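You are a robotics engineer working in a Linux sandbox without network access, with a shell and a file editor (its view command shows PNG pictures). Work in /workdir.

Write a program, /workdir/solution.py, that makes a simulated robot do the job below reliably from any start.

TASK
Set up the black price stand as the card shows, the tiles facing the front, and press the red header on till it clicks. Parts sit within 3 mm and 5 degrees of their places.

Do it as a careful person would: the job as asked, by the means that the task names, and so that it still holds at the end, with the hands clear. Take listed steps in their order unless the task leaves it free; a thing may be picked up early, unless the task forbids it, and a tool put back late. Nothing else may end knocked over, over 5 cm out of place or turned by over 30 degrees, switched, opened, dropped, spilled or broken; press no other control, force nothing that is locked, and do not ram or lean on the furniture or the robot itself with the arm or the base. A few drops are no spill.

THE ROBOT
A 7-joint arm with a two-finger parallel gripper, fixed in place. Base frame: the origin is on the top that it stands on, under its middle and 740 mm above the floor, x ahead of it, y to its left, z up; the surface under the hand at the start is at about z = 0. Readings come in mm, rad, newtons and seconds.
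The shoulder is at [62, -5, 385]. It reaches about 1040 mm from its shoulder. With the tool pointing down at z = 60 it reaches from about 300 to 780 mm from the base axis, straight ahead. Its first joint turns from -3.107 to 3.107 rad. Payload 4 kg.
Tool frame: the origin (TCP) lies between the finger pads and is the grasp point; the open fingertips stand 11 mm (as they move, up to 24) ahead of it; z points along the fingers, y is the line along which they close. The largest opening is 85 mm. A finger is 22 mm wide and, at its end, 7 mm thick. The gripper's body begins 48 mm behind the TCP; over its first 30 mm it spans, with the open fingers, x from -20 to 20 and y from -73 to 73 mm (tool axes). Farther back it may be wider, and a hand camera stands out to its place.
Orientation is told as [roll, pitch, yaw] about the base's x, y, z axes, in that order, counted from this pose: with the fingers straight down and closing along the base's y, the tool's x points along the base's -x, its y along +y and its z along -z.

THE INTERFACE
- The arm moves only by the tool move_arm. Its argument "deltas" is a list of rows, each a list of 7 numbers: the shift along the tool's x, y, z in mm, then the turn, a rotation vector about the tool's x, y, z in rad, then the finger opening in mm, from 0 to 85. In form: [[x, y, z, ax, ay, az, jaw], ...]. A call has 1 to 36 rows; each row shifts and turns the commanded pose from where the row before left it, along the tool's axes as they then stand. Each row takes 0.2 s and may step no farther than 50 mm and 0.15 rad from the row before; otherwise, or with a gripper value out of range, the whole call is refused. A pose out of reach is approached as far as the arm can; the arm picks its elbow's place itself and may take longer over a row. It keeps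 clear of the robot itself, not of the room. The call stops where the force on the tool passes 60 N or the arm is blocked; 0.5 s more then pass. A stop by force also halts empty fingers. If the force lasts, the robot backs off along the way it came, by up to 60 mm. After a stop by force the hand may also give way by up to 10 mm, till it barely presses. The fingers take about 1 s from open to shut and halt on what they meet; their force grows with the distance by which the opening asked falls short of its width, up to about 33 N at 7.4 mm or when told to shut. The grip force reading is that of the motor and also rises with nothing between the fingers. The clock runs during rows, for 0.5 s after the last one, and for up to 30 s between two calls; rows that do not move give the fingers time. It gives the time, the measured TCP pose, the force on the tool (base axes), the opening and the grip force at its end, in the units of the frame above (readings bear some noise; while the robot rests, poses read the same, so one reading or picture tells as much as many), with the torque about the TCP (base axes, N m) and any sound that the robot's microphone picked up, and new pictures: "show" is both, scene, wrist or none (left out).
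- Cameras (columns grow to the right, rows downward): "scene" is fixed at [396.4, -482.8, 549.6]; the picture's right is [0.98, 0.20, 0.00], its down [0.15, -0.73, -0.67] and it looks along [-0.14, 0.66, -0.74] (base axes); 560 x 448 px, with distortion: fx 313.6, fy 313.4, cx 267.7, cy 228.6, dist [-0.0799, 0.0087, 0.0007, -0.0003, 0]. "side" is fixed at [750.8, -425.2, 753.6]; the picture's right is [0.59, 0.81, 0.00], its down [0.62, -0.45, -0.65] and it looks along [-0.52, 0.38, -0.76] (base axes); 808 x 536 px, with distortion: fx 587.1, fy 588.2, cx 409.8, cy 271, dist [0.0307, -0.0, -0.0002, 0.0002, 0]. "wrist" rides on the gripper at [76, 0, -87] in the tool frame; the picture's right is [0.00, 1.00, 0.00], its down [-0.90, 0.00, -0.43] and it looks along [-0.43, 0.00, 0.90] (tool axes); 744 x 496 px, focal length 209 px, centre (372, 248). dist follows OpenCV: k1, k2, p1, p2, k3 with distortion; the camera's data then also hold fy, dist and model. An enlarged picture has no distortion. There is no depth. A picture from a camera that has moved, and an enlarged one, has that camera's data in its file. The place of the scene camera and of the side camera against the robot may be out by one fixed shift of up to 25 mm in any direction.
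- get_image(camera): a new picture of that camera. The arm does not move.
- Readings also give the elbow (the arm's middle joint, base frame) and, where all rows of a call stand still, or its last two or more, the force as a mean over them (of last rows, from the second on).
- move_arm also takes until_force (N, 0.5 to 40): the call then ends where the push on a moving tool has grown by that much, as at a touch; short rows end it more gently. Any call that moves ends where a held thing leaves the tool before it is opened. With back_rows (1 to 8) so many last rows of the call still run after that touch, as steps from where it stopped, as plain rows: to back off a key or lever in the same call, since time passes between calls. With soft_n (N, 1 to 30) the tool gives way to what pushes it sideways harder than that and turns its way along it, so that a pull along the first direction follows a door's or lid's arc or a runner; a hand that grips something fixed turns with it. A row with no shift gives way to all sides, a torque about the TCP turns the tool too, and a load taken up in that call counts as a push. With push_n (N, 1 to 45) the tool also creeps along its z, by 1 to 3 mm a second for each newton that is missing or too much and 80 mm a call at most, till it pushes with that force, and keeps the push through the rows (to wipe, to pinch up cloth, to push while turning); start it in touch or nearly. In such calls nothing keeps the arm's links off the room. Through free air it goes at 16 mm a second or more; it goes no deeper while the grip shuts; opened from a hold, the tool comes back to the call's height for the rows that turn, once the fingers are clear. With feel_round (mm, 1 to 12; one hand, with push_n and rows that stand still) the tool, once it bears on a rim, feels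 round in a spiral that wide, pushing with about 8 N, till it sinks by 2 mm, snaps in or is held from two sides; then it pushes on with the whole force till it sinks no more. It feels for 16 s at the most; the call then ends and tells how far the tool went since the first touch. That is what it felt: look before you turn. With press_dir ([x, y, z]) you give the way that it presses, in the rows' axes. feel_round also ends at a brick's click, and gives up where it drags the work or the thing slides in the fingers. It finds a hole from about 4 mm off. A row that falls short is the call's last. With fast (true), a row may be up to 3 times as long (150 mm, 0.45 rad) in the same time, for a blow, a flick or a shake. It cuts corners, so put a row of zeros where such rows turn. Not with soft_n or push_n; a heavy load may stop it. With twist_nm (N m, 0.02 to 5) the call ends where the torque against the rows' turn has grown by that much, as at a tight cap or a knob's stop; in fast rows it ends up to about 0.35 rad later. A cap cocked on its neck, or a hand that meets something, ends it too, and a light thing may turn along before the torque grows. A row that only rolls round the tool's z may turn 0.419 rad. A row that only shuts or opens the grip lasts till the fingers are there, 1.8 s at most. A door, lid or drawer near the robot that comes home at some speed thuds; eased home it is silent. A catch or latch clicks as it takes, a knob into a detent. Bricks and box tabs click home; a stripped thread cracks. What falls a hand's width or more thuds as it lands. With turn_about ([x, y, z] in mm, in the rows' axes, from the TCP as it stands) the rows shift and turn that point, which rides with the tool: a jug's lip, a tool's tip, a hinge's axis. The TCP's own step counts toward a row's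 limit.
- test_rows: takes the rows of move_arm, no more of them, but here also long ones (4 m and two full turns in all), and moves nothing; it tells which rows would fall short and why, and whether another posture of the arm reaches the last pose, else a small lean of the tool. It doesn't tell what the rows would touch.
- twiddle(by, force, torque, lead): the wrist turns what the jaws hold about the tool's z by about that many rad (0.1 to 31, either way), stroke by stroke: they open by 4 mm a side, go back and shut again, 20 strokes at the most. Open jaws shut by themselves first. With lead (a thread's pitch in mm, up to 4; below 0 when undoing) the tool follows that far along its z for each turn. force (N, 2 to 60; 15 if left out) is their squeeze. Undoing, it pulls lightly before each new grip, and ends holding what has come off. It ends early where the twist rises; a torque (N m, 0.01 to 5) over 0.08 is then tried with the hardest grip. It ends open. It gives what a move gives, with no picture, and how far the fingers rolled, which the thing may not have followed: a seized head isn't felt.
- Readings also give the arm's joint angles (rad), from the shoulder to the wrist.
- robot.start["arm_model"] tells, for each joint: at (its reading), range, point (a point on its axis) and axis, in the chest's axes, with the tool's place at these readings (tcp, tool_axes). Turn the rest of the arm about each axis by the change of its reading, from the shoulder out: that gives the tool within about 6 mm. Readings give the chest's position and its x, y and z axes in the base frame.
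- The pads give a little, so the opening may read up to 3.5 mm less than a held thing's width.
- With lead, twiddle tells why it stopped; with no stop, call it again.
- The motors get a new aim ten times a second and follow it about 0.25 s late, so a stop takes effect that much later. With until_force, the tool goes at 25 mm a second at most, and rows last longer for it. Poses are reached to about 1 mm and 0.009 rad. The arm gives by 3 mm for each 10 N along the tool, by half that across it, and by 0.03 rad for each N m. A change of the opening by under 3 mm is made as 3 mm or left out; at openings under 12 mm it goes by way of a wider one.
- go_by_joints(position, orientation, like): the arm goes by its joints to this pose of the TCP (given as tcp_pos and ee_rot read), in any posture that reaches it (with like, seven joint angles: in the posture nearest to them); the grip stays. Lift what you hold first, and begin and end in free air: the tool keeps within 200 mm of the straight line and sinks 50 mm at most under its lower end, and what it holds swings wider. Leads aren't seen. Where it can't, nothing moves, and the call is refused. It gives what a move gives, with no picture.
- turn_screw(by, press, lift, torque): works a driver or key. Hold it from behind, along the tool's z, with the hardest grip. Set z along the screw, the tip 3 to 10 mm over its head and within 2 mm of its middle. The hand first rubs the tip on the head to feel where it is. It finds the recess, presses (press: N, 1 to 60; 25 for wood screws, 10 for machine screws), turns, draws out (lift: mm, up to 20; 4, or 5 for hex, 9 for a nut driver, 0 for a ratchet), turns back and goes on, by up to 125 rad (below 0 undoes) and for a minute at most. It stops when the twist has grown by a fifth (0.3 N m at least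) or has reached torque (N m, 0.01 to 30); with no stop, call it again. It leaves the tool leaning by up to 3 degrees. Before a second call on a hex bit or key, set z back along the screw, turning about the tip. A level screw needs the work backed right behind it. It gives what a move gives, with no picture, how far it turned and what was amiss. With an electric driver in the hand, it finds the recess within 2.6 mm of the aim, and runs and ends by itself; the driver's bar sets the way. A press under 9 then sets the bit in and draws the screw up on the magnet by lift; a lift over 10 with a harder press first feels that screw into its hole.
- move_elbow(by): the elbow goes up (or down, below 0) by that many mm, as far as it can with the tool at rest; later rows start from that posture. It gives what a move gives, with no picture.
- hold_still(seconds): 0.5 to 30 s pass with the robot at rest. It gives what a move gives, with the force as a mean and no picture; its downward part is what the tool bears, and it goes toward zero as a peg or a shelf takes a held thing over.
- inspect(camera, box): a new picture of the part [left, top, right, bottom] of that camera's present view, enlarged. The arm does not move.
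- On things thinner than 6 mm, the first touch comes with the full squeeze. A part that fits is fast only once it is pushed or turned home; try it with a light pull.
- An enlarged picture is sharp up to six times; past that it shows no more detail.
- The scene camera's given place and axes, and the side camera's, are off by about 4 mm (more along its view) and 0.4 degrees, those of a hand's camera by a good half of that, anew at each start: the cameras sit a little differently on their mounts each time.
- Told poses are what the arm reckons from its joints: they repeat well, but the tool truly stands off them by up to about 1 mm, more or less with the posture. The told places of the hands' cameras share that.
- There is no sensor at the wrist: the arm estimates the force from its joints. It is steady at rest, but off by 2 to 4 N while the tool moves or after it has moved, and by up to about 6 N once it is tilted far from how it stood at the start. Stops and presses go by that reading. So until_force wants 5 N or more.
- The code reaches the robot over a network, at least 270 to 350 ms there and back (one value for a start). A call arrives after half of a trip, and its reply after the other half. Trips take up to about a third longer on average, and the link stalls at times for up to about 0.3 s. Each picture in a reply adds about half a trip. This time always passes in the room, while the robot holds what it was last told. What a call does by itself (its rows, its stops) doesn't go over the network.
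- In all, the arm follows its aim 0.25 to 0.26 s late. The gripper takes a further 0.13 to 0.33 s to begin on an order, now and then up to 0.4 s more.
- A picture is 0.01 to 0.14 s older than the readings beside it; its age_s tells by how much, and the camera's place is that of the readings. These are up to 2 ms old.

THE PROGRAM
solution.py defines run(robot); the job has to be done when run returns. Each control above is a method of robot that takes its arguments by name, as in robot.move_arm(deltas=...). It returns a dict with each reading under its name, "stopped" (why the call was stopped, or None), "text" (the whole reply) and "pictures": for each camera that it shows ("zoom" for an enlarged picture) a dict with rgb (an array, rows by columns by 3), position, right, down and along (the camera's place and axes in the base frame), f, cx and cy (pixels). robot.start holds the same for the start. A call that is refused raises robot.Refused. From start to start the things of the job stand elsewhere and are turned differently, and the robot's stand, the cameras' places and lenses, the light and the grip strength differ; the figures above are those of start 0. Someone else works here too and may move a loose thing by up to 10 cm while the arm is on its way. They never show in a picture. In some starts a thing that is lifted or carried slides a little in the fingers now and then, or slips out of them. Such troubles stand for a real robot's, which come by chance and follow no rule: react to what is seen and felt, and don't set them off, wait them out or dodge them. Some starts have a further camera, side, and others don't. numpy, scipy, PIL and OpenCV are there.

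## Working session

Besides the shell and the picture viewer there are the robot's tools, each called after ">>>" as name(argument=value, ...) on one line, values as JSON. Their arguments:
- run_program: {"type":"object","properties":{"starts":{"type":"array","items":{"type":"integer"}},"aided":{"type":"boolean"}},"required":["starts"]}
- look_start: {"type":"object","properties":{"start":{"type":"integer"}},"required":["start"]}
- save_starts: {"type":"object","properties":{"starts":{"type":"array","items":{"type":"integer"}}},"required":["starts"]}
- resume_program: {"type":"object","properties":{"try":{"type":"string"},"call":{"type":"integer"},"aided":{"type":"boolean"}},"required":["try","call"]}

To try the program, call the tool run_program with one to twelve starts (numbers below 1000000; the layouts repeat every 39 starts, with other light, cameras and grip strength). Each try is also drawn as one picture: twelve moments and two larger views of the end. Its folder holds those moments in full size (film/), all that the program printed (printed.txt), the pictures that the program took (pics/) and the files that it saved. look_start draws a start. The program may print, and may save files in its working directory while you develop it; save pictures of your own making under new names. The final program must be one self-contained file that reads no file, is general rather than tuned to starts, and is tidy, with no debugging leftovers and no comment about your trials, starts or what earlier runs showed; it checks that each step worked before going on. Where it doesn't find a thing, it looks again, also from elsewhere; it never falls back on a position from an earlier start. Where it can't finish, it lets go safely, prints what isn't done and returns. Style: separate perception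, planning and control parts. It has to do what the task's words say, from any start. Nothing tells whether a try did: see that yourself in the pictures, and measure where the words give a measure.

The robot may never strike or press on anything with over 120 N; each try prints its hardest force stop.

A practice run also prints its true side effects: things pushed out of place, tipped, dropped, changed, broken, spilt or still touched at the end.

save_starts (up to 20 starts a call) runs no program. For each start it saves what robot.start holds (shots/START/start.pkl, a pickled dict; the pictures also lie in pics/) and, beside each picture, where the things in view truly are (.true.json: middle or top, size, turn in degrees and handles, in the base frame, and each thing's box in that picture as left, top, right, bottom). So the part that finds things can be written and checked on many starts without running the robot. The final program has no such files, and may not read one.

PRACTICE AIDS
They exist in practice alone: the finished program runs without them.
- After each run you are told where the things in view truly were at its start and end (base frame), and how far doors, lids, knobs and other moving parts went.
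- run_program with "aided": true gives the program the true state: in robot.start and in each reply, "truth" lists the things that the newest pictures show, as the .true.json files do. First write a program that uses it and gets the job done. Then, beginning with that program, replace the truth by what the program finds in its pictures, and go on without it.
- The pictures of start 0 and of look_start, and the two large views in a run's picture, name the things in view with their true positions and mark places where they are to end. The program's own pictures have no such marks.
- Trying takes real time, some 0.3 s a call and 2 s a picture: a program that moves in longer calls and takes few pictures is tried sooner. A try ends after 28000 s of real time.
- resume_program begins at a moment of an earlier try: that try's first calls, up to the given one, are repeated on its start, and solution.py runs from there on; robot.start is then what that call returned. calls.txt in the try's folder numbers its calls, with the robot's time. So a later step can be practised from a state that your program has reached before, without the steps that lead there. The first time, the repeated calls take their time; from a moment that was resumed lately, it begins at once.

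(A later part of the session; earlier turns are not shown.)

```bash
cd /workdir && sed -n 1,420p src/2_perception.py
```

```text
# ======================================================================================
# Perception
# ======================================================================================

def sample(image, pixels):
    """The image at pixel positions (rows, columns, 2)."""
    maps = np.clip(pixels - 0.5, -1e4, 1e4).astype(np.float32)
    return cv2.remap(image, maps, None, cv2.INTER_LINEAR, borderMode=cv2.BORDER_REPLICATE)


def camera_pose(picture):
    return frame_of_axes(*(picture[key] for key in ("position", "right", "down", "along")))


class Lens:
    """The wrist camera: its field of view, its told mount and the mount as calibrated."""

    def __init__(self, picture, tool):
        self.f, self.centre = picture["f"], np.array([picture["cx"], picture["cy"]])
        self.size = np.array(picture["rgb"].shape[1::-1])
        self.told = inverse(tool) @ camera_pose(picture)
        self.correct(np.zeros(6))

    def correct(self, twist):
        self.twist, self.mount = twist, self.told @ frame(twist[:3], twist[3:])

    def pixels(self, in_tool):
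        local = carry(inverse(self.mount), in_tool)
        return self.centre + self.f * local[..., :2] / np.maximum(local[..., 2:], 1e-3)

    def shows(self, in_tool, hand, border=12):
        pixels = self.pixels(in_tool)
        inside = ((pixels > border) & (pixels < self.size - border)).all(-1)
        return inside & ~hand.hide(in_tool, self.mount[:3, 3])


class View:
    """A picture of the wrist camera, whole or enlarged. `hand` is what rides with the tool."""

    def __init__(self, picture, lens, hand):
        self.rgb = picture["rgb"].astype(np.float32)
        self.tones = np.sqrt(cv2.GaussianBlur(self.rgb, (0, 0), 0.6))
        self.f, self.centre = picture["f"], np.array([picture["cx"], picture["cy"]])
        self.size = np.array(self.rgb.shape[1::-1])
        self.lens, self.tool = lens, camera_pose(picture) @ inverse(lens.told)
        self.hand = hand.at(self.tool)

    @property
    def camera(self):
        return self.tool @ self.lens.mount

    @property
    def eye(self):
        return self.camera[:3, 3]

    def local(self, points):
        local = carry(inverse(self.camera), points)
        local[..., 2] = np.maximum(local[..., 2], 1e-3)
        return local

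    def pixels(self, points):
        local = self.local(points)
        return self.centre + self.f * local[..., :2] / local[..., 2:]

    def rays(self, pixels):
        local = np.concatenate([(pixels - self.centre) / self.f, np.ones_like(pixels[..., :1])], axis=-1)
        return local @ self.camera[:3, :3].T

    def shows(self, points, blockers, hand_margin=2.0):
        pixels = self.pixels(points)
        inside = ((pixels > 2) & (pixels < self.size - 2)).all(-1)
        return inside & ~(blockers + self.hand.grown(hand_margin)).hide(points, self.eye)

    def flatten(self, plane, half_x, half_y, step=0.25):
        """The picture of a rectangle in the x-y plane of `plane`, as seen squarely."""
        xs, ys = np.meshgrid(np.arange(-half_x, half_x, step), np.arange(half_y, -half_y, -step))
        return sample(self.rgb, self.pixels(carry(plane, np.dstack([xs, ys, 0 * xs]))))

    def sharpness(self, plane, half_x, half_y, blockers):
        """Pixels per mm, the worse way, with which such a rectangle is seen; 0 if it is not."""
        grid = itertools.product(np.linspace(-half_x, half_x, 5), (-half_y, 0, half_y), [1.0])
        if not self.shows(carry(plane, np.array(list(grid))), blockers).all():
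            return 0.0
        middle = plane[:3, 3]
        facing = unit(self.eye - middle) @ plane[:3, 2]
        return max(facing, 0.0) * self.f / np.linalg.norm(self.eye - middle)


# ---- Coarse search: colours and outlines, laid out on level planes -------------------

def colour_maps(view, blockers):
    """How red, wooden, dark and plain each pixel is, and whether it shows the table's things."""
    width, height = view.size
    rays = view.rays(np.dstack(np.meshgrid(np.arange(2, width, 4), np.arange(2, height, 4))))
    ground = view.eye + rays * (view.eye[2] / np.maximum(-rays[..., 2:], 0.05))
    free = ~(blockers + view.hand.grown(2)).hide(ground, view.eye)
    coarse = view.rgb[2::4, 2::4][free | (free.sum() < 50)]
    low, high = np.percentile(coarse.sum(1), [45, 85])
    white = np.median(coarse[(coarse.sum(1) >= low) & (coarse.sum(1) <= high)], axis=0)
    r, g, b = np.moveaxis((view.rgb + 6) / (white + 6), 2, 0)
    redness, yellowness = (r - g) / r, (g - b) / r
    warmth = yellowness / np.maximum(redness, 0.05)
    red = ramp(redness, 0.14, 0.3) * ramp(warmth, 0.3, 0.15)
    wood = ramp(redness, 0.08, 0.16) * ramp(redness, 0.6, 0.5) * ramp(warmth, 0.1, 0.3)
    dark = ramp(np.maximum(r, g), 0.85, 0.5) * ramp(redness, 0.2, 0.1)
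    plain = 1 - np.maximum.reduce([red, wood, dark])
    free = cv2.erode(cv2.resize(free.astype(np.float32), (width, height)), np.ones((3, 3)))
    return np.dstack([red, wood, dark, plain]).astype(np.float32) * 2 - 1, free


RED, WOOD, DARK, PLAIN, SIDE_X, SIDE_Y = range(6)


def patch(kind, weight, xs, ys, plane):
    """Probes (x, y, z, kind, weight) on a grid in the x-y plane of `plane`."""
    points = carry(plane, np.array(list(itertools.product(xs, ys, [0.0]))))
    return [(*point, kind, weight / len(points)) for point in points]


def top_probes(half_x, half_y, z, kind, margin, rows=(-0.65, 0.65)):
    """A level top of one colour: its inside, its outline and the other colour round it."""
    plane, xs, ys = frame(z * Z), np.linspace(-half_x, half_x, 10), np.linspace(-half_y, half_y, 4)
    share = half_x / (half_x + half_y)
    return (patch(kind, 0.35, 0.92 * xs, half_y * np.array(rows), plane)
            + patch(kind, -0.1, 0.8 * xs[::3], (-half_y - margin, half_y + margin), plane)
            + patch(kind, -0.1, (-half_x - margin, half_x + margin), 0.6 * ys[::3], plane)
            + patch(SIDE_Y, 0.3 * share + 0.075, 0.9 * xs, (-half_y, half_y), plane)
            + patch(SIDE_X, 0.375 - 0.3 * share, (-half_x, half_x), 0.7 * ys, plane))


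STAND_PROBES = (top_probes(120, 37.5, STAND_TOP, DARK, 25)
                + patch(DARK, 0.15, (-POST_X, -69, -23, 23, 69, POST_X), [0], frame(STAND_TOP * Z))
                + patch(SIDE_Y, 0.15, (-69, -23, 23, 69), (-8, 8), frame(STAND_TOP * Z)))
HOLDER_PROBES = (top_probes(70, 62.5, HOLDER_TOP, WOOD, 20, rows=[0])
                 + patch(WOOD, 0.15, (-64, 0, 64), (-55, 55), frame(HOLDER_TOP * Z))
                 + patch(PLAIN, 0.2, (-50, -22, 22, 50), (-40, 40), frame(69 * Z))
                 + patch(SIDE_Y, 0.3, (-48, -24, 24, 48), (-47, -33, 33, 47), frame(69 * Z)))
CARD_PROBES = (patch(RED, 0.2, np.linspace(-190, 190, 9), [268], CARD_FACE)
               + patch(PLAIN, 0.1, np.linspace(-190, 190, 7), [215], CARD_FACE)
               + patch(RED, 0.25, (-145, -120, -95, 95, 120, 145), [183], CARD_FACE)
               + patch(PLAIN, 0.15, (-190, 190), (55, 183), CARD_FACE)
               + patch(DARK, 0.25, (-155, -120, -85, 85, 120, 155), [55], CARD_FACE)
               + patch(PLAIN, 0.05, np.linspace(-190, 190, 7), [8], CARD_FACE))

# The ways in which each shape can rest on the table, and how it then looks from above.
RESTS = {
    CARD: [(np.eye(4), CARD_PROBES)],
    STAND: [(np.eye(4), STAND_PROBES)],
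    HOLDER: [(np.eye(4), HOLDER_PROBES)],
    HEADER: [(frame(18 * Z), top_probes(114, 11, 36, RED, 40)),
             (frame(11 * Z, np.pi / 2 * X), top_probes(114, 18, 22, RED, 30))],
}


class Search:
    """Scores every place and yaw of a thing within a square of the table."""

    def __init__(self, views, middle, half, step, blockers):
        self.step, self.pad = step, int(np.ceil(240 / step))
        count = int(half / step) + self.pad
        self.xs, self.ys = (c + step * np.arange(-count, count + 1) for c in middle[:2])
        self.views, self.maps = views, [colour_maps(view, blockers) for view in views]
        self.layers = {}

    def layer(self, z):
        """At height z: the four colour maps, then the edge maps of twelve directions."""
        if z not in self.layers:
            xs, ys = np.meshgrid(self.xs, self.ys)
            points = np.dstack([xs, ys, np.full(xs.shape, float(z))])
            total = np.zeros((16, *xs.shape), np.float32)
            weights = np.full(xs.shape, 0.1, np.float32)
            for view, (colours, free) in zip(self.views, self.maps):
                pixels = view.pixels(points)
                weight = sample(free, pixels) * ((pixels > 0) & (pixels < view.size)).all(-1)
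                blur = 0.4 * self.step * view.f / (view.eye[2] - z + 1e-3)
                tones = sample(cv2.GaussianBlur(view.tones, (0, 0), np.clip(blur, 0.3, 5)), pixels)
                slope_x, slope_y = (cv2.Sobel(tones, -1, i, 1 - i, scale=0.25) for i in (1, 0))
                slopes = [np.linalg.norm(slope_x * np.float32(np.cos(a)) + slope_y * np.float32(np.sin(a)),
                                         axis=2) for a in np.arange(12) * np.pi / 12]
                sides = [np.maximum(s - t, 0) / (s + 0.7) for s, t in zip(slopes, np.roll(slopes, 6, 0))]
                total += weight * np.concatenate([np.moveaxis(sample(colours, pixels), 2, 0),
                                                  2 * np.array(sides) - 0.5])
                weights += weight
            self.layers[z] = total / weights
        return self.layers[z]

    def peaks(self, probes, count, turn=np.pi):
        """The best (score, level pose) of the thing that the probes describe."""
        pad, size = self.pad, len(self.xs) - 2 * self.pad
        reach = max(np.hypot(probe[0], probe[1]) for probe in probes)
        yaws = np.linspace(0, turn, int(turn * reach / self.step / 1.2), endpoint=False)
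        scores = np.zeros((len(yaws), size, size), np.float32)
        for score, yaw in zip(scores, yaws):
            cos, sin = np.cos(yaw), np.sin(yaw)
            for x, y, z, kind, weight in probes:
                if kind >= SIDE_X:
                    kind = SIDE_X + (round(yaw * 12 / np.pi) + 6 * (kind - SIDE_X)) % 12
                column = pad + round((x * cos - y * sin) / self.step)
                row = pad + round((x * sin + y * cos) / self.step)
                score += np.float32(weight) * self.layer(round(z))[kind, row:row + size, column:column + size]
        peaks = []
        for _ in range(count):
            k, row, column = np.unravel_index(scores.argmax(), scores.shape)
            peaks.append((scores[k, row, column], level(self.xs[column + pad], self.ys[row + pad], yaws[k])))
            same = np.abs((yaws - yaws[k] + turn / 2) % turn - turn / 2) < 0.4
            near = int(0.2 * reach / self.step) + 1
            scores[same, max(row - near, 0):row + near + 1, max(column - near, 0):column + near + 1] = -9
        return peaks


# ---- Search for a box that may lie in any way: straight edges, matched between views -

class Lines:
    """The straight edges in a view, and each pixel's distance from those of each direction."""

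    WAYS = 10

    def __init__(self, view):
        detector = cv2.createLineSegmentDetector(cv2.LSD_REFINE_STD, quant=1.0)
        found = detector.detect((15 * view.tones.mean(2)).astype(np.uint8))[0]
        ends = np.zeros((0, 2, 2)) if found is None else found.reshape(-1, 2, 2).astype(float)
        ends = ends[np.linalg.norm(ends[:, 1] - ends[:, 0], axis=1) > 9]
        self.view, self.rays = view, view.rays(ends + 0.5)
        self.distances = np.zeros((self.WAYS, *view.size[::-1]), np.float32)
        for way, distances in enumerate(self.distances):
            alike = np.abs((self.way(*ends.swapaxes(0, 1)) - way + self.WAYS / 2) % self.WAYS - self.WAYS / 2) < 0.9
            drawn = cv2.polylines(np.ones(distances.shape, np.uint8), ends[alike].round().astype(np.int32), False, 0)
            distances[:] = cv2.distanceTransform(drawn, cv2.DIST_L2, 3)

    def way(self, start, end):
        return np.arctan2(end[..., 1] - start[..., 1], end[..., 0] - start[..., 0]) * self.WAYS / np.pi

    def support(self, points, directions, tolerance):
        """How well the picture bears out an edge through each point in its direction, from 0 to 1."""
        pixels = self.view.pixels(points)
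        ways = np.round(self.way(pixels, self.view.pixels(points + directions))).astype(int) % self.WAYS
        spots = np.clip(pixels, 0, self.view.size - 1).astype(int)
        distances = self.distances[ways, spots[..., 1], spots[..., 0]] + np.abs(pixels - spots).max(-1) // 1
        return 1 / (1 + np.minimum(distances * self.view.local(points)[..., 2] / self.view.f / tolerance, 99) ** 2)


def edges_in_space(all_lines, area, known, longest, count=150):
    """The ends of the likeliest straight edges within the boxes `area` and off the `known` ones."""
    edges = []
    for one, two in itertools.permutations(all_lines, 2):
        planes = np.cross(two.rays[:, 0], two.rays[:, 1])
        depths = planes @ (two.view.eye - one.view.eye) / (one.rays @ planes.T + 1e-12)
        edges.append((one.view.eye + depths.swapaxes(1, 2)[..., None] * one.rays[:, None]).reshape(-1, 2, 3))
    edges = np.concatenate(edges)
    edges = edges[area.contain(edges).all(1)]
    lengths = np.linalg.norm(edges[:, 1] - edges[:, 0], axis=1)
    keep = (lengths > 11) & (lengths < longest + 4) & ~known.grown(2).contain(edges.mean(1))
    edges, lengths = edges[keep], lengths[keep]
    points, directions = np.linspace(edges[:, 0], edges[:, 1], 9)[1:-1], unit(edges[:, 1] - edges[:, 0])
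    support = np.mean([lines.support(points, directions, 1.0) for lines in all_lines], axis=(0, 1))
    return edges[np.argsort(-support - 0.2 * lengths / longest)[:count]]


def box_poses(half, edges, rolls=48):
    """Poses of a box with these half sizes that has a corner at an end of an edge and lies along it."""
    edges = np.concatenate([edges, edges[:, ::-1]])
    lengths, along = np.linalg.norm(edges[:, 1] - edges[:, 0], axis=1), unit(edges[:, 1] - edges[:, 0])
    across = unit(np.cross(along, np.eye(3)[np.abs(along).argmin(1)]))
    angles = np.linspace(0, 2 * np.pi, rolls, endpoint=False)[:, None, None]
    across = np.cos(angles) * across + np.sin(angles) * np.cross(along, across)
    axes = np.stack(np.broadcast_arrays(along, across, np.cross(along, across)), axis=-1)
    poses = []
    for k, side in itertools.product(range(3), (1, -1)):
        pose = np.tile(np.eye(4), (*axes.shape[:2], 1, 1))
        pose[..., :3, :3] = np.roll(axes, k, axis=-1)
        pose[..., :3, 3] = edges[:, 0] + axes @ (np.roll(half, -k) * (1, 1, side))
        poses.append(pose[:, (lengths < 2 * half[k] + 4) & (lengths > 0.7 * half[k])].reshape(-1, 4, 4))
    return np.concatenate(poses)


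def likely_poses(shape, views, area, known, count=15):
    """The poses within `area` at which the views show most of a box-shaped thing's edges."""
    all_lines, half = [Lines(view) for view in views], shape.solids.halves[0]
    poses = box_poses(half, edges_in_space(all_lines, area, known, 2 * half.max()))
    poses = poses[(poses[:, 2, 3] - np.abs(poses[:, 2, :3]) @ half > -5) & ~known.grown(3).contain(poses[:, :3, 3])]
    pieces, faces = shape.pieces[::2], shape.faces[::2]
    points = pieces[:, 2] @ poses[:, :3, :3].swapaxes(1, 2) + poses[:, None, :3, 3]
    directions = unit(pieces[:, 4] - pieces[:, 0]) @ poses[:, :3, :3].swapaxes(1, 2)
    scores = np.zeros(len(poses))
    for lines in all_lines:
        eyes = ((lines.view.eye - poses[:, None, :3, 3]) @ poses[:, :3, :3])[:, 0]
        facing = (np.einsum("pfk,nk->npf", faces, eyes) > np.abs(faces) @ half).any(2)
        scores += (lines.support(points, directions, 2.0) * facing).sum(1) / np.maximum(facing.sum(1), 1)
    best = []
    while len(best) < count and scores.max(initial=0) > 0:
        best.append(poses[scores.argmax()])
        parallel = np.abs((poses[:, :3, :3] * best[-1][:3, :3]).sum(1)).min(1) > 0.96
        scores[parallel & (np.linalg.norm((poses - best[-1])[:, :3, 3], axis=1) < 6)] = 0
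    return best


# ---- Fine measurement: a shape's edges are drawn onto the edges in the pictures ------

ON_TABLE = np.array([20, 20, 0.05, 2e-4, 2e-4, 0.2])
AS_SEEN = np.array([2.5, 2.5, 0.5, 0.002, 0.002, 0.05])
IN_SEAT = np.array([2, 2, 0.05, 0.001, 0.001, 0.02])
AS_IT_SEEMS = np.array([20, 20, 6, 0.004, 0.004, 0.06])
TUMBLED = np.array([20, 20, 3, 0.05, 0.05, 0.2])
SLID_DOWN = np.array([0.3, 0.5, 4, 0.004, 0.004, 0.004])
SLID_ANY_WAY = np.array([4, 0.5, 6, 0.004, 0.1, 0.004])
MOUNT_SLACK = np.array([2.5, 2.5, 4.5, 0.004, 0.004, 0.004])
TRIES = np.vstack([np.zeros(6), np.random.default_rng(0).uniform(-1, 1, (4000, 6))])


class Fit:
    """One shape being measured in some views. `slack` is how far its pose may differ from the
    guess, as three shifts and three turns about the axes of the pose `axes`."""

    def __init__(self, shape, pose, slack, blockers, views, axes=np.eye(4), hand_margin=2.0):
        self.shape, self.guess, self.slack, self.views = shape, pose, slack, list(views)
        self.blockers, self.axes, self.hand_margin = blockers, axes[:3, :3], hand_margin
        self.twist, self.match, self.seen = np.zeros(6), 0.0, 0

    @property
    def pose(self):
        pose = frame(turn=self.axes @ self.twist[3:]) @ self.guess
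        pose[:3, 3] = self.guess[:3, 3] + self.axes @ self.twist[:3]
        return pose

    def visible_pieces(self, view):
        pose = self.pose
        pieces = carry(pose, self.shape.pieces)
        normals = self.shape.faces @ pose[:3, :3].T
        facing = (normals @ unit(view.eye - pieces[:, 2])[..., None])[..., 0]
        blockers = self.blockers + self.shape.solids.at(pose).grown(-0.4)
        keep = (facing.max(1) > 0.05) & view.shows(pieces[:, ::2], blockers, self.hand_margin).all(1)
        keep &= np.linalg.norm(view.pixels(pieces[:, 4]) - view.pixels(pieces[:, 0]), axis=1) > 1.5
        cut_off = np.where(facing.min(1, keepdims=True) > 0.05, 0.5, np.abs(facing) > np.abs(facing[:, ::-1]))
        return (pieces - self.shape.bevels[:, None, None] * cut_off[:, None] @ normals)[keep]

    def expected(self, ridges, slopes, span, reach):
        """Where on its profile each piece's edge lies if the shape is moved to meet most ridges."""
        radius = np.linalg.norm(self.shape.pieces[:, 2], axis=1).mean()
        tries = TRIES * np.minimum(1.5 * self.slack, 0.8 * reach / np.repeat([1, radius], 3))
        spots = 18 + np.round(slopes @ tries.T * (20 / span)[:, None]).astype(int)
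        bumps = np.pad(cv2.GaussianBlur(ridges, (9, 1), 1.8), ((0, 0), (0, 1)))
        votes = np.take_along_axis(bumps, np.clip(spots, -1, 37), axis=1).sum(0)
        return spots[:, np.argmax(votes * (1 - 0.02 * (TRIES ** 2).sum(1)))]

    def observe(self, view, reach):
        """For each visible piece of edge: how a twist of the shape and of the camera would shift
        it, how far off the picture's edge lies, that edge's strength and the size of a pixel."""
        pieces = self.visible_pieces(view)
        if len(pieces) == 0:
            return None
        middles, pixels, local = pieces[:, 2], view.pixels(pieces), view.local(pieces[:, 2])
        normals = unit(pixels[:, 4] - pixels[:, 0])[:, ::-1] * (-1, 1)
        ways = np.column_stack([normals, -(normals * local[:, :2]).sum(1) / local[:, 2]])
        by_camera = -np.hstack([ways, np.cross(local, ways)])
        ways = ways @ view.camera[:3, :3].T
        by_shape = np.hstack([ways @ self.axes, np.cross(middles - self.pose[:3, 3], ways) @ self.axes])

        pixel = local[:, 2] / view.f
        span = np.maximum(reach, 3 * pixel)
        offsets = (span / pixel)[:, None] * np.linspace(-1, 1, 41)
        spots = pixels[:, :, None] + (offsets[..., None] * normals[:, None])[:, None]
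        profiles = sample(view.tones, spots.reshape(-1, 41, 2)).reshape(-1, 5, 41, 3).mean(1)
        steps = np.linalg.norm(profiles[:, 2:] - profiles[:, :-2], axis=2) * np.maximum(20 * pixel / span, 1)[:, None]
        before, here, after = steps[:, :-2], steps[:, 1:-1], steps[:, 2:]
        ridges = here * ((here >= before) & (here > after))
        merits = ridges / (ridges + 1.5)
        centres, width = (self.expected(merits, by_shape, span, reach), 6) if reach > 3 else (np.array([18]), 18)
        best = np.arange(len(pieces)), (merits * np.exp(-((np.arange(37) - centres[:, None]) / width) ** 2)).argmax(1)
        between = (before - after)[best] / np.minimum(2 * (before + after - 2 * here)[best], -1e-6)
        found = (best[1] - 18 + np.clip(between, -1, 1)) * span / 20
        return by_shape, by_camera, found, ridges[best], pixel

    def firmness(self, view):
        """How firmly the picture's edges hold the shape against a shift along the third of `axes`."""
        if (observed := self.observe(view, 1.0)) is None:
            return 0.0
        by_shape, _, found, strength, _ = observed
        return np.abs(by_shape[:, 2]) @ (strength / (strength + 1.5) * np.exp(-(found / 0.7) ** 2) - 0.2)


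def levelled(shape, pose):
    """The pose made square with the table if the shape nearly stands on it; else None."""
    up = pose[:3, np.abs(pose[2, :3]).argmax()]
    square = frame(pose[:3, 3], np.cross(up * np.sign(up[2]), Z)) @ frame(-pose[:3, 3]) @ pose
    square = raised(square, -lowest(shape, square))
    shifts = shape.solids.at(square).corners() - shape.solids.at(pose).corners()
    return square if np.abs(shifts).max() < 2.5 else None


def align(fits, reaches, lens=None):
    """Refines the fits' poses together, and with `lens` the camera's mount as well. Afterwards
    a fit's `match` is the share of its visible edges that the pictures bear out."""
    slack = np.concatenate([fit.slack for fit in fits] + [MOUNT_SLACK if lens else np.full(6, 1e-9)])
    for reach in reaches:
        blocks = []
        for k, fit in enumerate(fits):
            for by_shape, by_camera, *edges in filter(None, (fit.observe(view, reach) for view in fit.views)):
                slopes = np.zeros((len(by_shape), len(slack)))
                slopes[:, 6 * k:6 * k + 6], slopes[:, -6:] = by_shape, by_camera
                blocks.append((slopes, *edges, np.full(len(slopes), k)))
        if not blocks:
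            return
        slopes, found, strength, pixel, owner = (np.concatenate(column) for column in zip(*blocks))
        twist = np.concatenate([fit.twist for fit in fits] + [lens.twist if lens else np.zeros(6)])
        noise, step = np.hypot(0.5 * pixel, 0.3), np.zeros(len(slack))
        for width in (2.0, 0.5, 0.25, 0.15, 0.15):
            miss = (found - slopes @ step) / np.maximum(width * reach, noise)
            weights = ramp(strength, 0.15, 1.0) / (1 + miss ** 2) / noise ** 2
            normal = slopes.T @ (weights[:, None] * slopes) + np.diag(slack ** -2.0)
            step = np.linalg.solve(normal, slopes.T @ (weights * found) - twist / slack ** 2)
        borne_out = (strength > 0.3) & (np.abs(found - slopes @ step) < np.maximum(0.8, 0.8 * pixel))
        for k, fit in enumerate(fits):
            fit.twist = fit.twist + step[6 * k:6 * k + 6]
            fit.seen = int((owner == k).sum())
            fit.match = borne_out[owner == k].sum() / max(fit.seen, 8)
        if lens:
            lens.correct(lens.twist + step[-6:])
```

```bash
cd /workdir && sed -n 420,700p src/2_perception.py
```

```text
def measure(shape, pose, slack, blockers, views, reaches=(6, 3, 1.5, 1), **options):
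    fit = Fit(shape, pose, slack, blockers, views, **options)
    align([fit], reaches)
    return fit


def header_slide(pose, views, blockers):
    """How far along its length the header lies from `pose`. Its long edges can't tell that, so its
    outline is slid to where it covers the red best. Glare counts neither way."""
    probes = np.array(list(itertools.product(np.arange(-240, 240, 2), (-7, 7), (-14, 14))))
    slides = np.arange(-120, 121, 2)
    shifts, votes = slides[:, None, None] * X, -0.1 * np.abs(slides)
    for view in views:
        points, eye = carry(pose, probes), carry(inverse(pose), view.eye)
        r, g, b = sample(view.rgb, view.pixels(points)[None])[0].T
        red = ramp((r - 2 * g + b) / (r + 40), 0.08, 0.2) - 0.5 * ramp(r, 250, 232)
        covered = HEADER.solids.hide(2 * probes - eye - shifts, eye - shifts)
        votes += covered @ (red * view.shows(points, blockers)) / 2
    return slides[votes.argmax()]


# ---- Reading print -------------------------------------------------------------------

def ink_of(flat, stroke):
    """How much darker than the paper round it each pixel is, from 0 to 1."""
    grey = cv2.GaussianBlur(flat.mean(2), (0, 0), 1.0)
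    paper = cv2.morphologyEx(grey, cv2.MORPH_CLOSE, np.ones((stroke, stroke), np.uint8))
    return 1 - grey / np.maximum(paper, 1)


def glyph_in(flat, stroke):
    """The dark sign on a flattened picture, as (scaled ink, aspect); None if that is blank."""
    ink = ink_of(flat, stroke)
    count, labels, stats, _ = cv2.connectedComponentsWithStats(
        (ink > max(0.2, 0.45 * np.percentile(ink, 99.5))).astype(np.uint8))
    height, width = ink.shape
    inner = [i for i, (x, y, w, h, area) in enumerate(stats)
             if i and area > 0.004 * ink.size and min(x, y, width - x - w, height - y - h) > 0]
    rows, columns = np.nonzero(np.isin(labels, inner))
    if len(rows) < 0.015 * ink.size:
        return None
    sign = ink[rows.min():rows.max() + 1, columns.min():columns.max() + 1]
    scaled = cv2.GaussianBlur(cv2.resize(sign, (24, 24), interpolation=cv2.INTER_AREA), (0, 0), 0.9)
    return unit((scaled - scaled.mean()).ravel()), sign.shape[1] / sign.shape[0]


def likeness(glyph, others):
    """How like the likest of the others a glyph is; 1 if they are the same."""
    return max(glyph[0] @ other[0] - 0.3 * abs(np.log(glyph[1] / other[1])) for other in others)


class Reader:
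    """Reads signs and marks in whichever of the views shows them best. A mark is told as True,
    False, or None where no view shows its place."""

    def __init__(self, views, blockers):
        self.views, self.blockers = views, blockers

    def flat(self, plane, half_x, half_y):
        grades = [view.sharpness(plane, half_x, half_y, self.blockers) for view in self.views]
        return self.views[np.argmax(grades)].flatten(plane, half_x, half_y) if max(grades) > 0.55 else None

    def sign(self, plane, half_x, half_y, stroke):
        """A glyph; False where that place is blank, None where it isn't seen."""
        flat = self.flat(plane, half_x, half_y)
        return None if flat is None else glyph_in(flat, stroke) or False

    def card_signs(self, pose):
        return [self.sign(pose @ cell, 28, 38, 61) for cell in CARD_CELLS]

    def tile_signs(self, pose):
        return [self.sign(pose @ TILE_FACE, 18.5, 23, 41), self.sign(pose @ TILE_TOP, 19, 6.5, 17)]

    def lettering(self, pose):
        """Whether the stand's front has bright print in its middle, against its blank ends."""
        flat = self.flat(pose @ STAND_FRONT, 80, 8)
        if flat is None:
            return None
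        grey = cv2.GaussianBlur(flat[..., :2].mean(2), (0, 0), 1.5)
        ground = cv2.morphologyEx(grey, cv2.MORPH_OPEN, np.ones((1, 61), np.uint8))
        left, one, two, right = np.array_split((grey - ground) / (ground + 20), 4, axis=1)
        return np.percentile([one, two], 92) - np.percentile([left, right], 92) > 0.2

    def holes(self, pose):
        """Whether the header's underside shows the holes for the pegs."""
        flats = [self.flat(pose @ HEADER_UNDERSIDE @ frame(x * X), 9, 9) for x in (-POST_X, POST_X)]
        reds = [cv2.GaussianBlur(flat[..., 0], (0, 0), 3) for flat in flats if flat is not None]
        return np.mean([red[24:48, 24:48].min() / np.median(red) for red in reds]) < 0.75 if reds else None

    def evidence(self, thing, pose):
        """How far what is seen speaks for a thing lying this way round, from about -1 to 1."""
        if thing.shape is TILE:
            return sum(likeness(sign, thing.glyphs or [sign]) - 0.5 if sign else -0.5
                       for sign in self.tile_signs(pose) if sign is not None)
        mark = self.lettering(pose) if thing.shape is STAND else self.holes(pose)
        return 0.0 if mark is None else float(mark) - 0.5

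    def right_way_round(self, thing):
        """Of the poses with the same outline, the one that print or holes bear out; else None."""
        axes = {TILE: (X, Y, Z), HEADER: (X,), STAND: (Z,)}[thing.shape]
        poses = [thing.pose] + [thing.pose @ frame(turn=np.pi * axis) for axis in axes]
        evidence = [self.evidence(thing, pose) for pose in poses]
        return poses[np.argmax(evidence)] if np.diff(sorted(evidence))[-1] > 0.12 else None


# ---- The scene -----------------------------------------------------------------------

class Scene:
    """The things of the job, each measured and read in the light of the others."""

    GOOD_MATCH, CLOSE_MATCH, LEAST_MERIT = 0.7, 0.8, 1.4

    def __init__(self, lens):
        self.lens, self.calibration = lens, []
        self.card, self.stand, self.header, *self.holders = (Thing(name, shape, np.eye(4)) for name, shape in (
            ("card", CARD), ("stand", STAND), ("header", HEADER), ("tile holder", HOLDER), ("tile holder", HOLDER)))
        self.tiles = [Thing("tile", TILE, pocket, holder) for holder in self.holders for pocket in POCKETS]
        self.everything = [self.card, *self.holders, self.header, self.stand, *self.tiles]

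    @property
    def things(self):
        """The things whose places are known."""
        return [thing for thing in self.everything if (thing.carrier or thing).is_found]

    @property
    def missing(self):
        return [thing for thing in self.everything if not thing.carrier and not thing.is_found]

    def forget_signs(self, thing):
        for member in self.family(thing):
            member.glyphs, member.is_read = [], False

    def family(self, thing):
        """A thing and what it carries."""
        return [thing] + [other for other in self.everything if other.carrier is thing]

    def others(self, thing):
        return [other for other in self.things if other is not thing and other.carrier is not thing]

    def blockers(self, thing):
        return ROBOT_BASE + boxes_of(self.others(thing))

    def outline(self, thing):
        """The corners of what there is to see of a thing."""
        if thing.shape is CARD:
            return carry(thing.pose @ CARD_FACE, np.array([(x, y, 1) for x in (-185, 185) for y in (30, 210)]))
        return boxes_of(self.family(thing)).grown(4).corners()

    def put(self, thing, pose):
        shift = pose @ inverse(thing.pose)
        for member in self.family(thing):
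            member.pose = shift @ member.pose

    def fit(self, thing, pose, views, slack, reaches):
        back = inverse(thing.pose)
        shape = thing.shape.with_parts((part.shape, back @ part.pose) for part in self.family(thing)[1:])
        return self.lengthwise(thing, measure(shape, pose, slack, self.blockers(thing), views, reaches))

    @staticmethod
    def lengthwise(thing, fit):
        """The fit, made anew if it is of the header and that lies well off it along its length."""
        slide = header_slide(fit.pose, fit.views, fit.blockers) if thing.shape is HEADER else 0
        if abs(slide) > 5:
            fit.guess, fit.twist = fit.pose @ frame(slide * X), np.zeros(6)
            align([fit], (4, 2, 1))
        return fit

    def standing_candidates(self, thing, search):
        """The poses at which a search shows such a thing on the table, the likeliest first."""
        known, found = self.blockers(thing), []
        for rest, probes in RESTS[thing.shape]:
            for score, spot in search.peaks(probes, 6, np.pi * (1 + (thing.shape is CARD))):
                if thing.shape is not CARD and spot[:3, 0] @ thing.pose[:3, 0] < 0:
                    spot = spot @ HALF_TURN
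                body = thing.shape.solids.at(spot @ rest)
                is_free = known.clearance(body.frames[None, :1], body.halves[:1])[0] > -15
                if is_free and np.linalg.norm(spot[:2, 3]) < 1000:
                    fit = self.fit(thing, spot @ rest, search.views, ON_TABLE, (14, 9, 5, 3))
                    found.append((2 * score + fit.match, fit.pose))
        return [pose for merit, pose in sorted(found, key=lambda entry: -entry[0]) if merit > self.LEAST_MERIT]

    def tumbled_candidates(self, thing, views, area):
        """The poses at which the views show a tile or the header, lying in any way; the likeliest first."""
        known = self.blockers(thing)
        fits = [self.fit(thing, pose, views, TUMBLED, (5, 3, 1.5, 1))
                for pose in likely_poses(thing.shape, views, area, known)]
        found = []
        for fit in sorted(fits, key=lambda fit: -fit.match * fit.seen / (fit.seen + 20)):
            is_free = lowest(thing.shape, fit.pose) > -4 and not known.contain(fit.pose[:3, 3])
            if fit.match > 0.6 and is_free and all(apart(fit.pose, pose)[0] > 5 for pose in found):
                found.append(fit.pose)
        return found

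    def shift_mount(self, thing, pose, views):
        """A first calibration: shifts the camera's mount so that views from opposite sides agree on where
        a thing stands on the table. Gives its pose."""
        poses = [self.fit(thing, pose, [view], AS_IT_SEEMS, (18, 10, 5, 3, 1.5)).pose for view in views]
        slopes = np.vstack([np.hstack([np.eye(3, 2), -view.camera[:3, :3]]) for view in views] + [0.1 * np.eye(3, 5, 2)])
        shifts = np.concatenate([(seen - pose)[:3, 3] for seen in poses] + [np.zeros(3)])
        x, y, *mount = np.linalg.lstsq(slopes, shifts, rcond=None)[0]
        self.lens.correct(self.lens.twist + (*mount, 0, 0, 0))
        return frame_of_axes(pose[:3, 3] + (x, y, 0), *poses[0][:3, :3].T)

    def settle(self, thing, views):
        """Measures a thing in close views; what stands on the table calibrates the camera's mount
        as well. False if it isn't there."""
        square, mount = levelled(thing.shape, thing.pose), self.lens.twist
        if square is None or thing.shape in (TILE, CARD):
            reaches = {TILE: (3, 1.5, 1), CARD: (25, 15, 10, 5, 3, 1.5)}.get(thing.shape, (6, 3, 1.5, 1))
            fit = self.fit(thing, thing.pose, views, AS_IT_SEEMS if thing.shape is CARD else TUMBLED, reaches)
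            is_there = fit.match >= self.GOOD_MATCH
        else:
            if self.calibration:
                fit = self.fit(thing, square, views, ON_TABLE, (14, 6, 3, 1.5))
            else:
                fit = self.fit(thing, self.shift_mount(thing, square, views), views, ON_TABLE, (4,))
            align(self.calibration + [fit], (4, 3, 1.5, 1), self.lens)
            is_there = fit.match >= self.CLOSE_MATCH
            if is_there:
                self.calibration = self.calibration[-3:] + [fit]
        if is_there:
            self.put(thing, fit.pose)
        else:
            self.lens.correct(mount)
        return is_there

    def confirm(self, thing, view):
        """Measures a thing once more where it is taken to be. False if it is seen not to be there."""
        square = levelled(thing.shape, thing.pose)
        fit = self.fit(thing, thing.pose if square is None else square, [view],
                       IN_SEAT if thing.carrier else AS_SEEN, (6, 3, 1.5, 1))
        is_there = fit.match >= self.GOOD_MATCH and apart(fit.pose, thing.pose)[0] < 6
        if is_there:
            self.put(thing, fit.pose)
        return is_there or fit.seen < 8

    def has_gone(self, thing, view):
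        fit = self.fit(thing, thing.pose, [view], AS_SEEN, (6, 3, 1.5))
        return fit.seen > 30 and fit.match < 0.5

    def in_hand(self, thing, view):
        """The pose of a held thing, which may have slid down between the pads, or in some other way."""
        closing = view.tool[:3, 1]
        down = unit(closing * closing[2] - Z)
        options = dict(blockers=self.blockers(thing), views=[view], hand_margin=0.5,
                       axes=frame_of_axes(0 * Z, np.cross(closing, down), closing, down))
        fits = [measure(thing.shape, frame(slide * down) @ thing.pose, SLID_DOWN, reaches=(2, 1), **options)
                for slide in range(-8, 24, 4)]
        best = max(fits, key=lambda fit: fit.firmness(view) - 0.008 * apart(fit.pose, thing.pose)[0])
        other = measure(thing.shape, best.pose, SLID_ANY_WAY, **options)
        if other.match > best.match + 0.04 and other.firmness(view) > best.firmness(view):
            best = other
        best = self.lengthwise(thing, best)
        return best.pose if best.match >= self.GOOD_MATCH else thing.pose

    def read(self, thing, views):
        """Reads what a thing shows, and turns its pose the right way round, as far as that is seen."""
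        reader = Reader(views, self.blockers(thing))
        if thing.shape is HOLDER:
            for tile in self.family(thing)[1:]:
                if not tile.is_read:
                    self.read(tile, views)
            thing.is_read = all(tile.is_read for tile in self.family(thing)[1:])
        elif thing.shape is CARD:
            thing.glyphs = reader.card_signs(thing.pose)
            thing.is_read = all(thing.glyphs)
        elif (pose := reader.right_way_round(thing)) is not None:
            thing.pose, thing.is_read = pose, True
            if thing.shape is TILE and not thing.glyphs:
                thing.glyphs = list(filter(None, reader.tile_signs(pose)))
                thing.is_read = bool(thing.glyphs)
```

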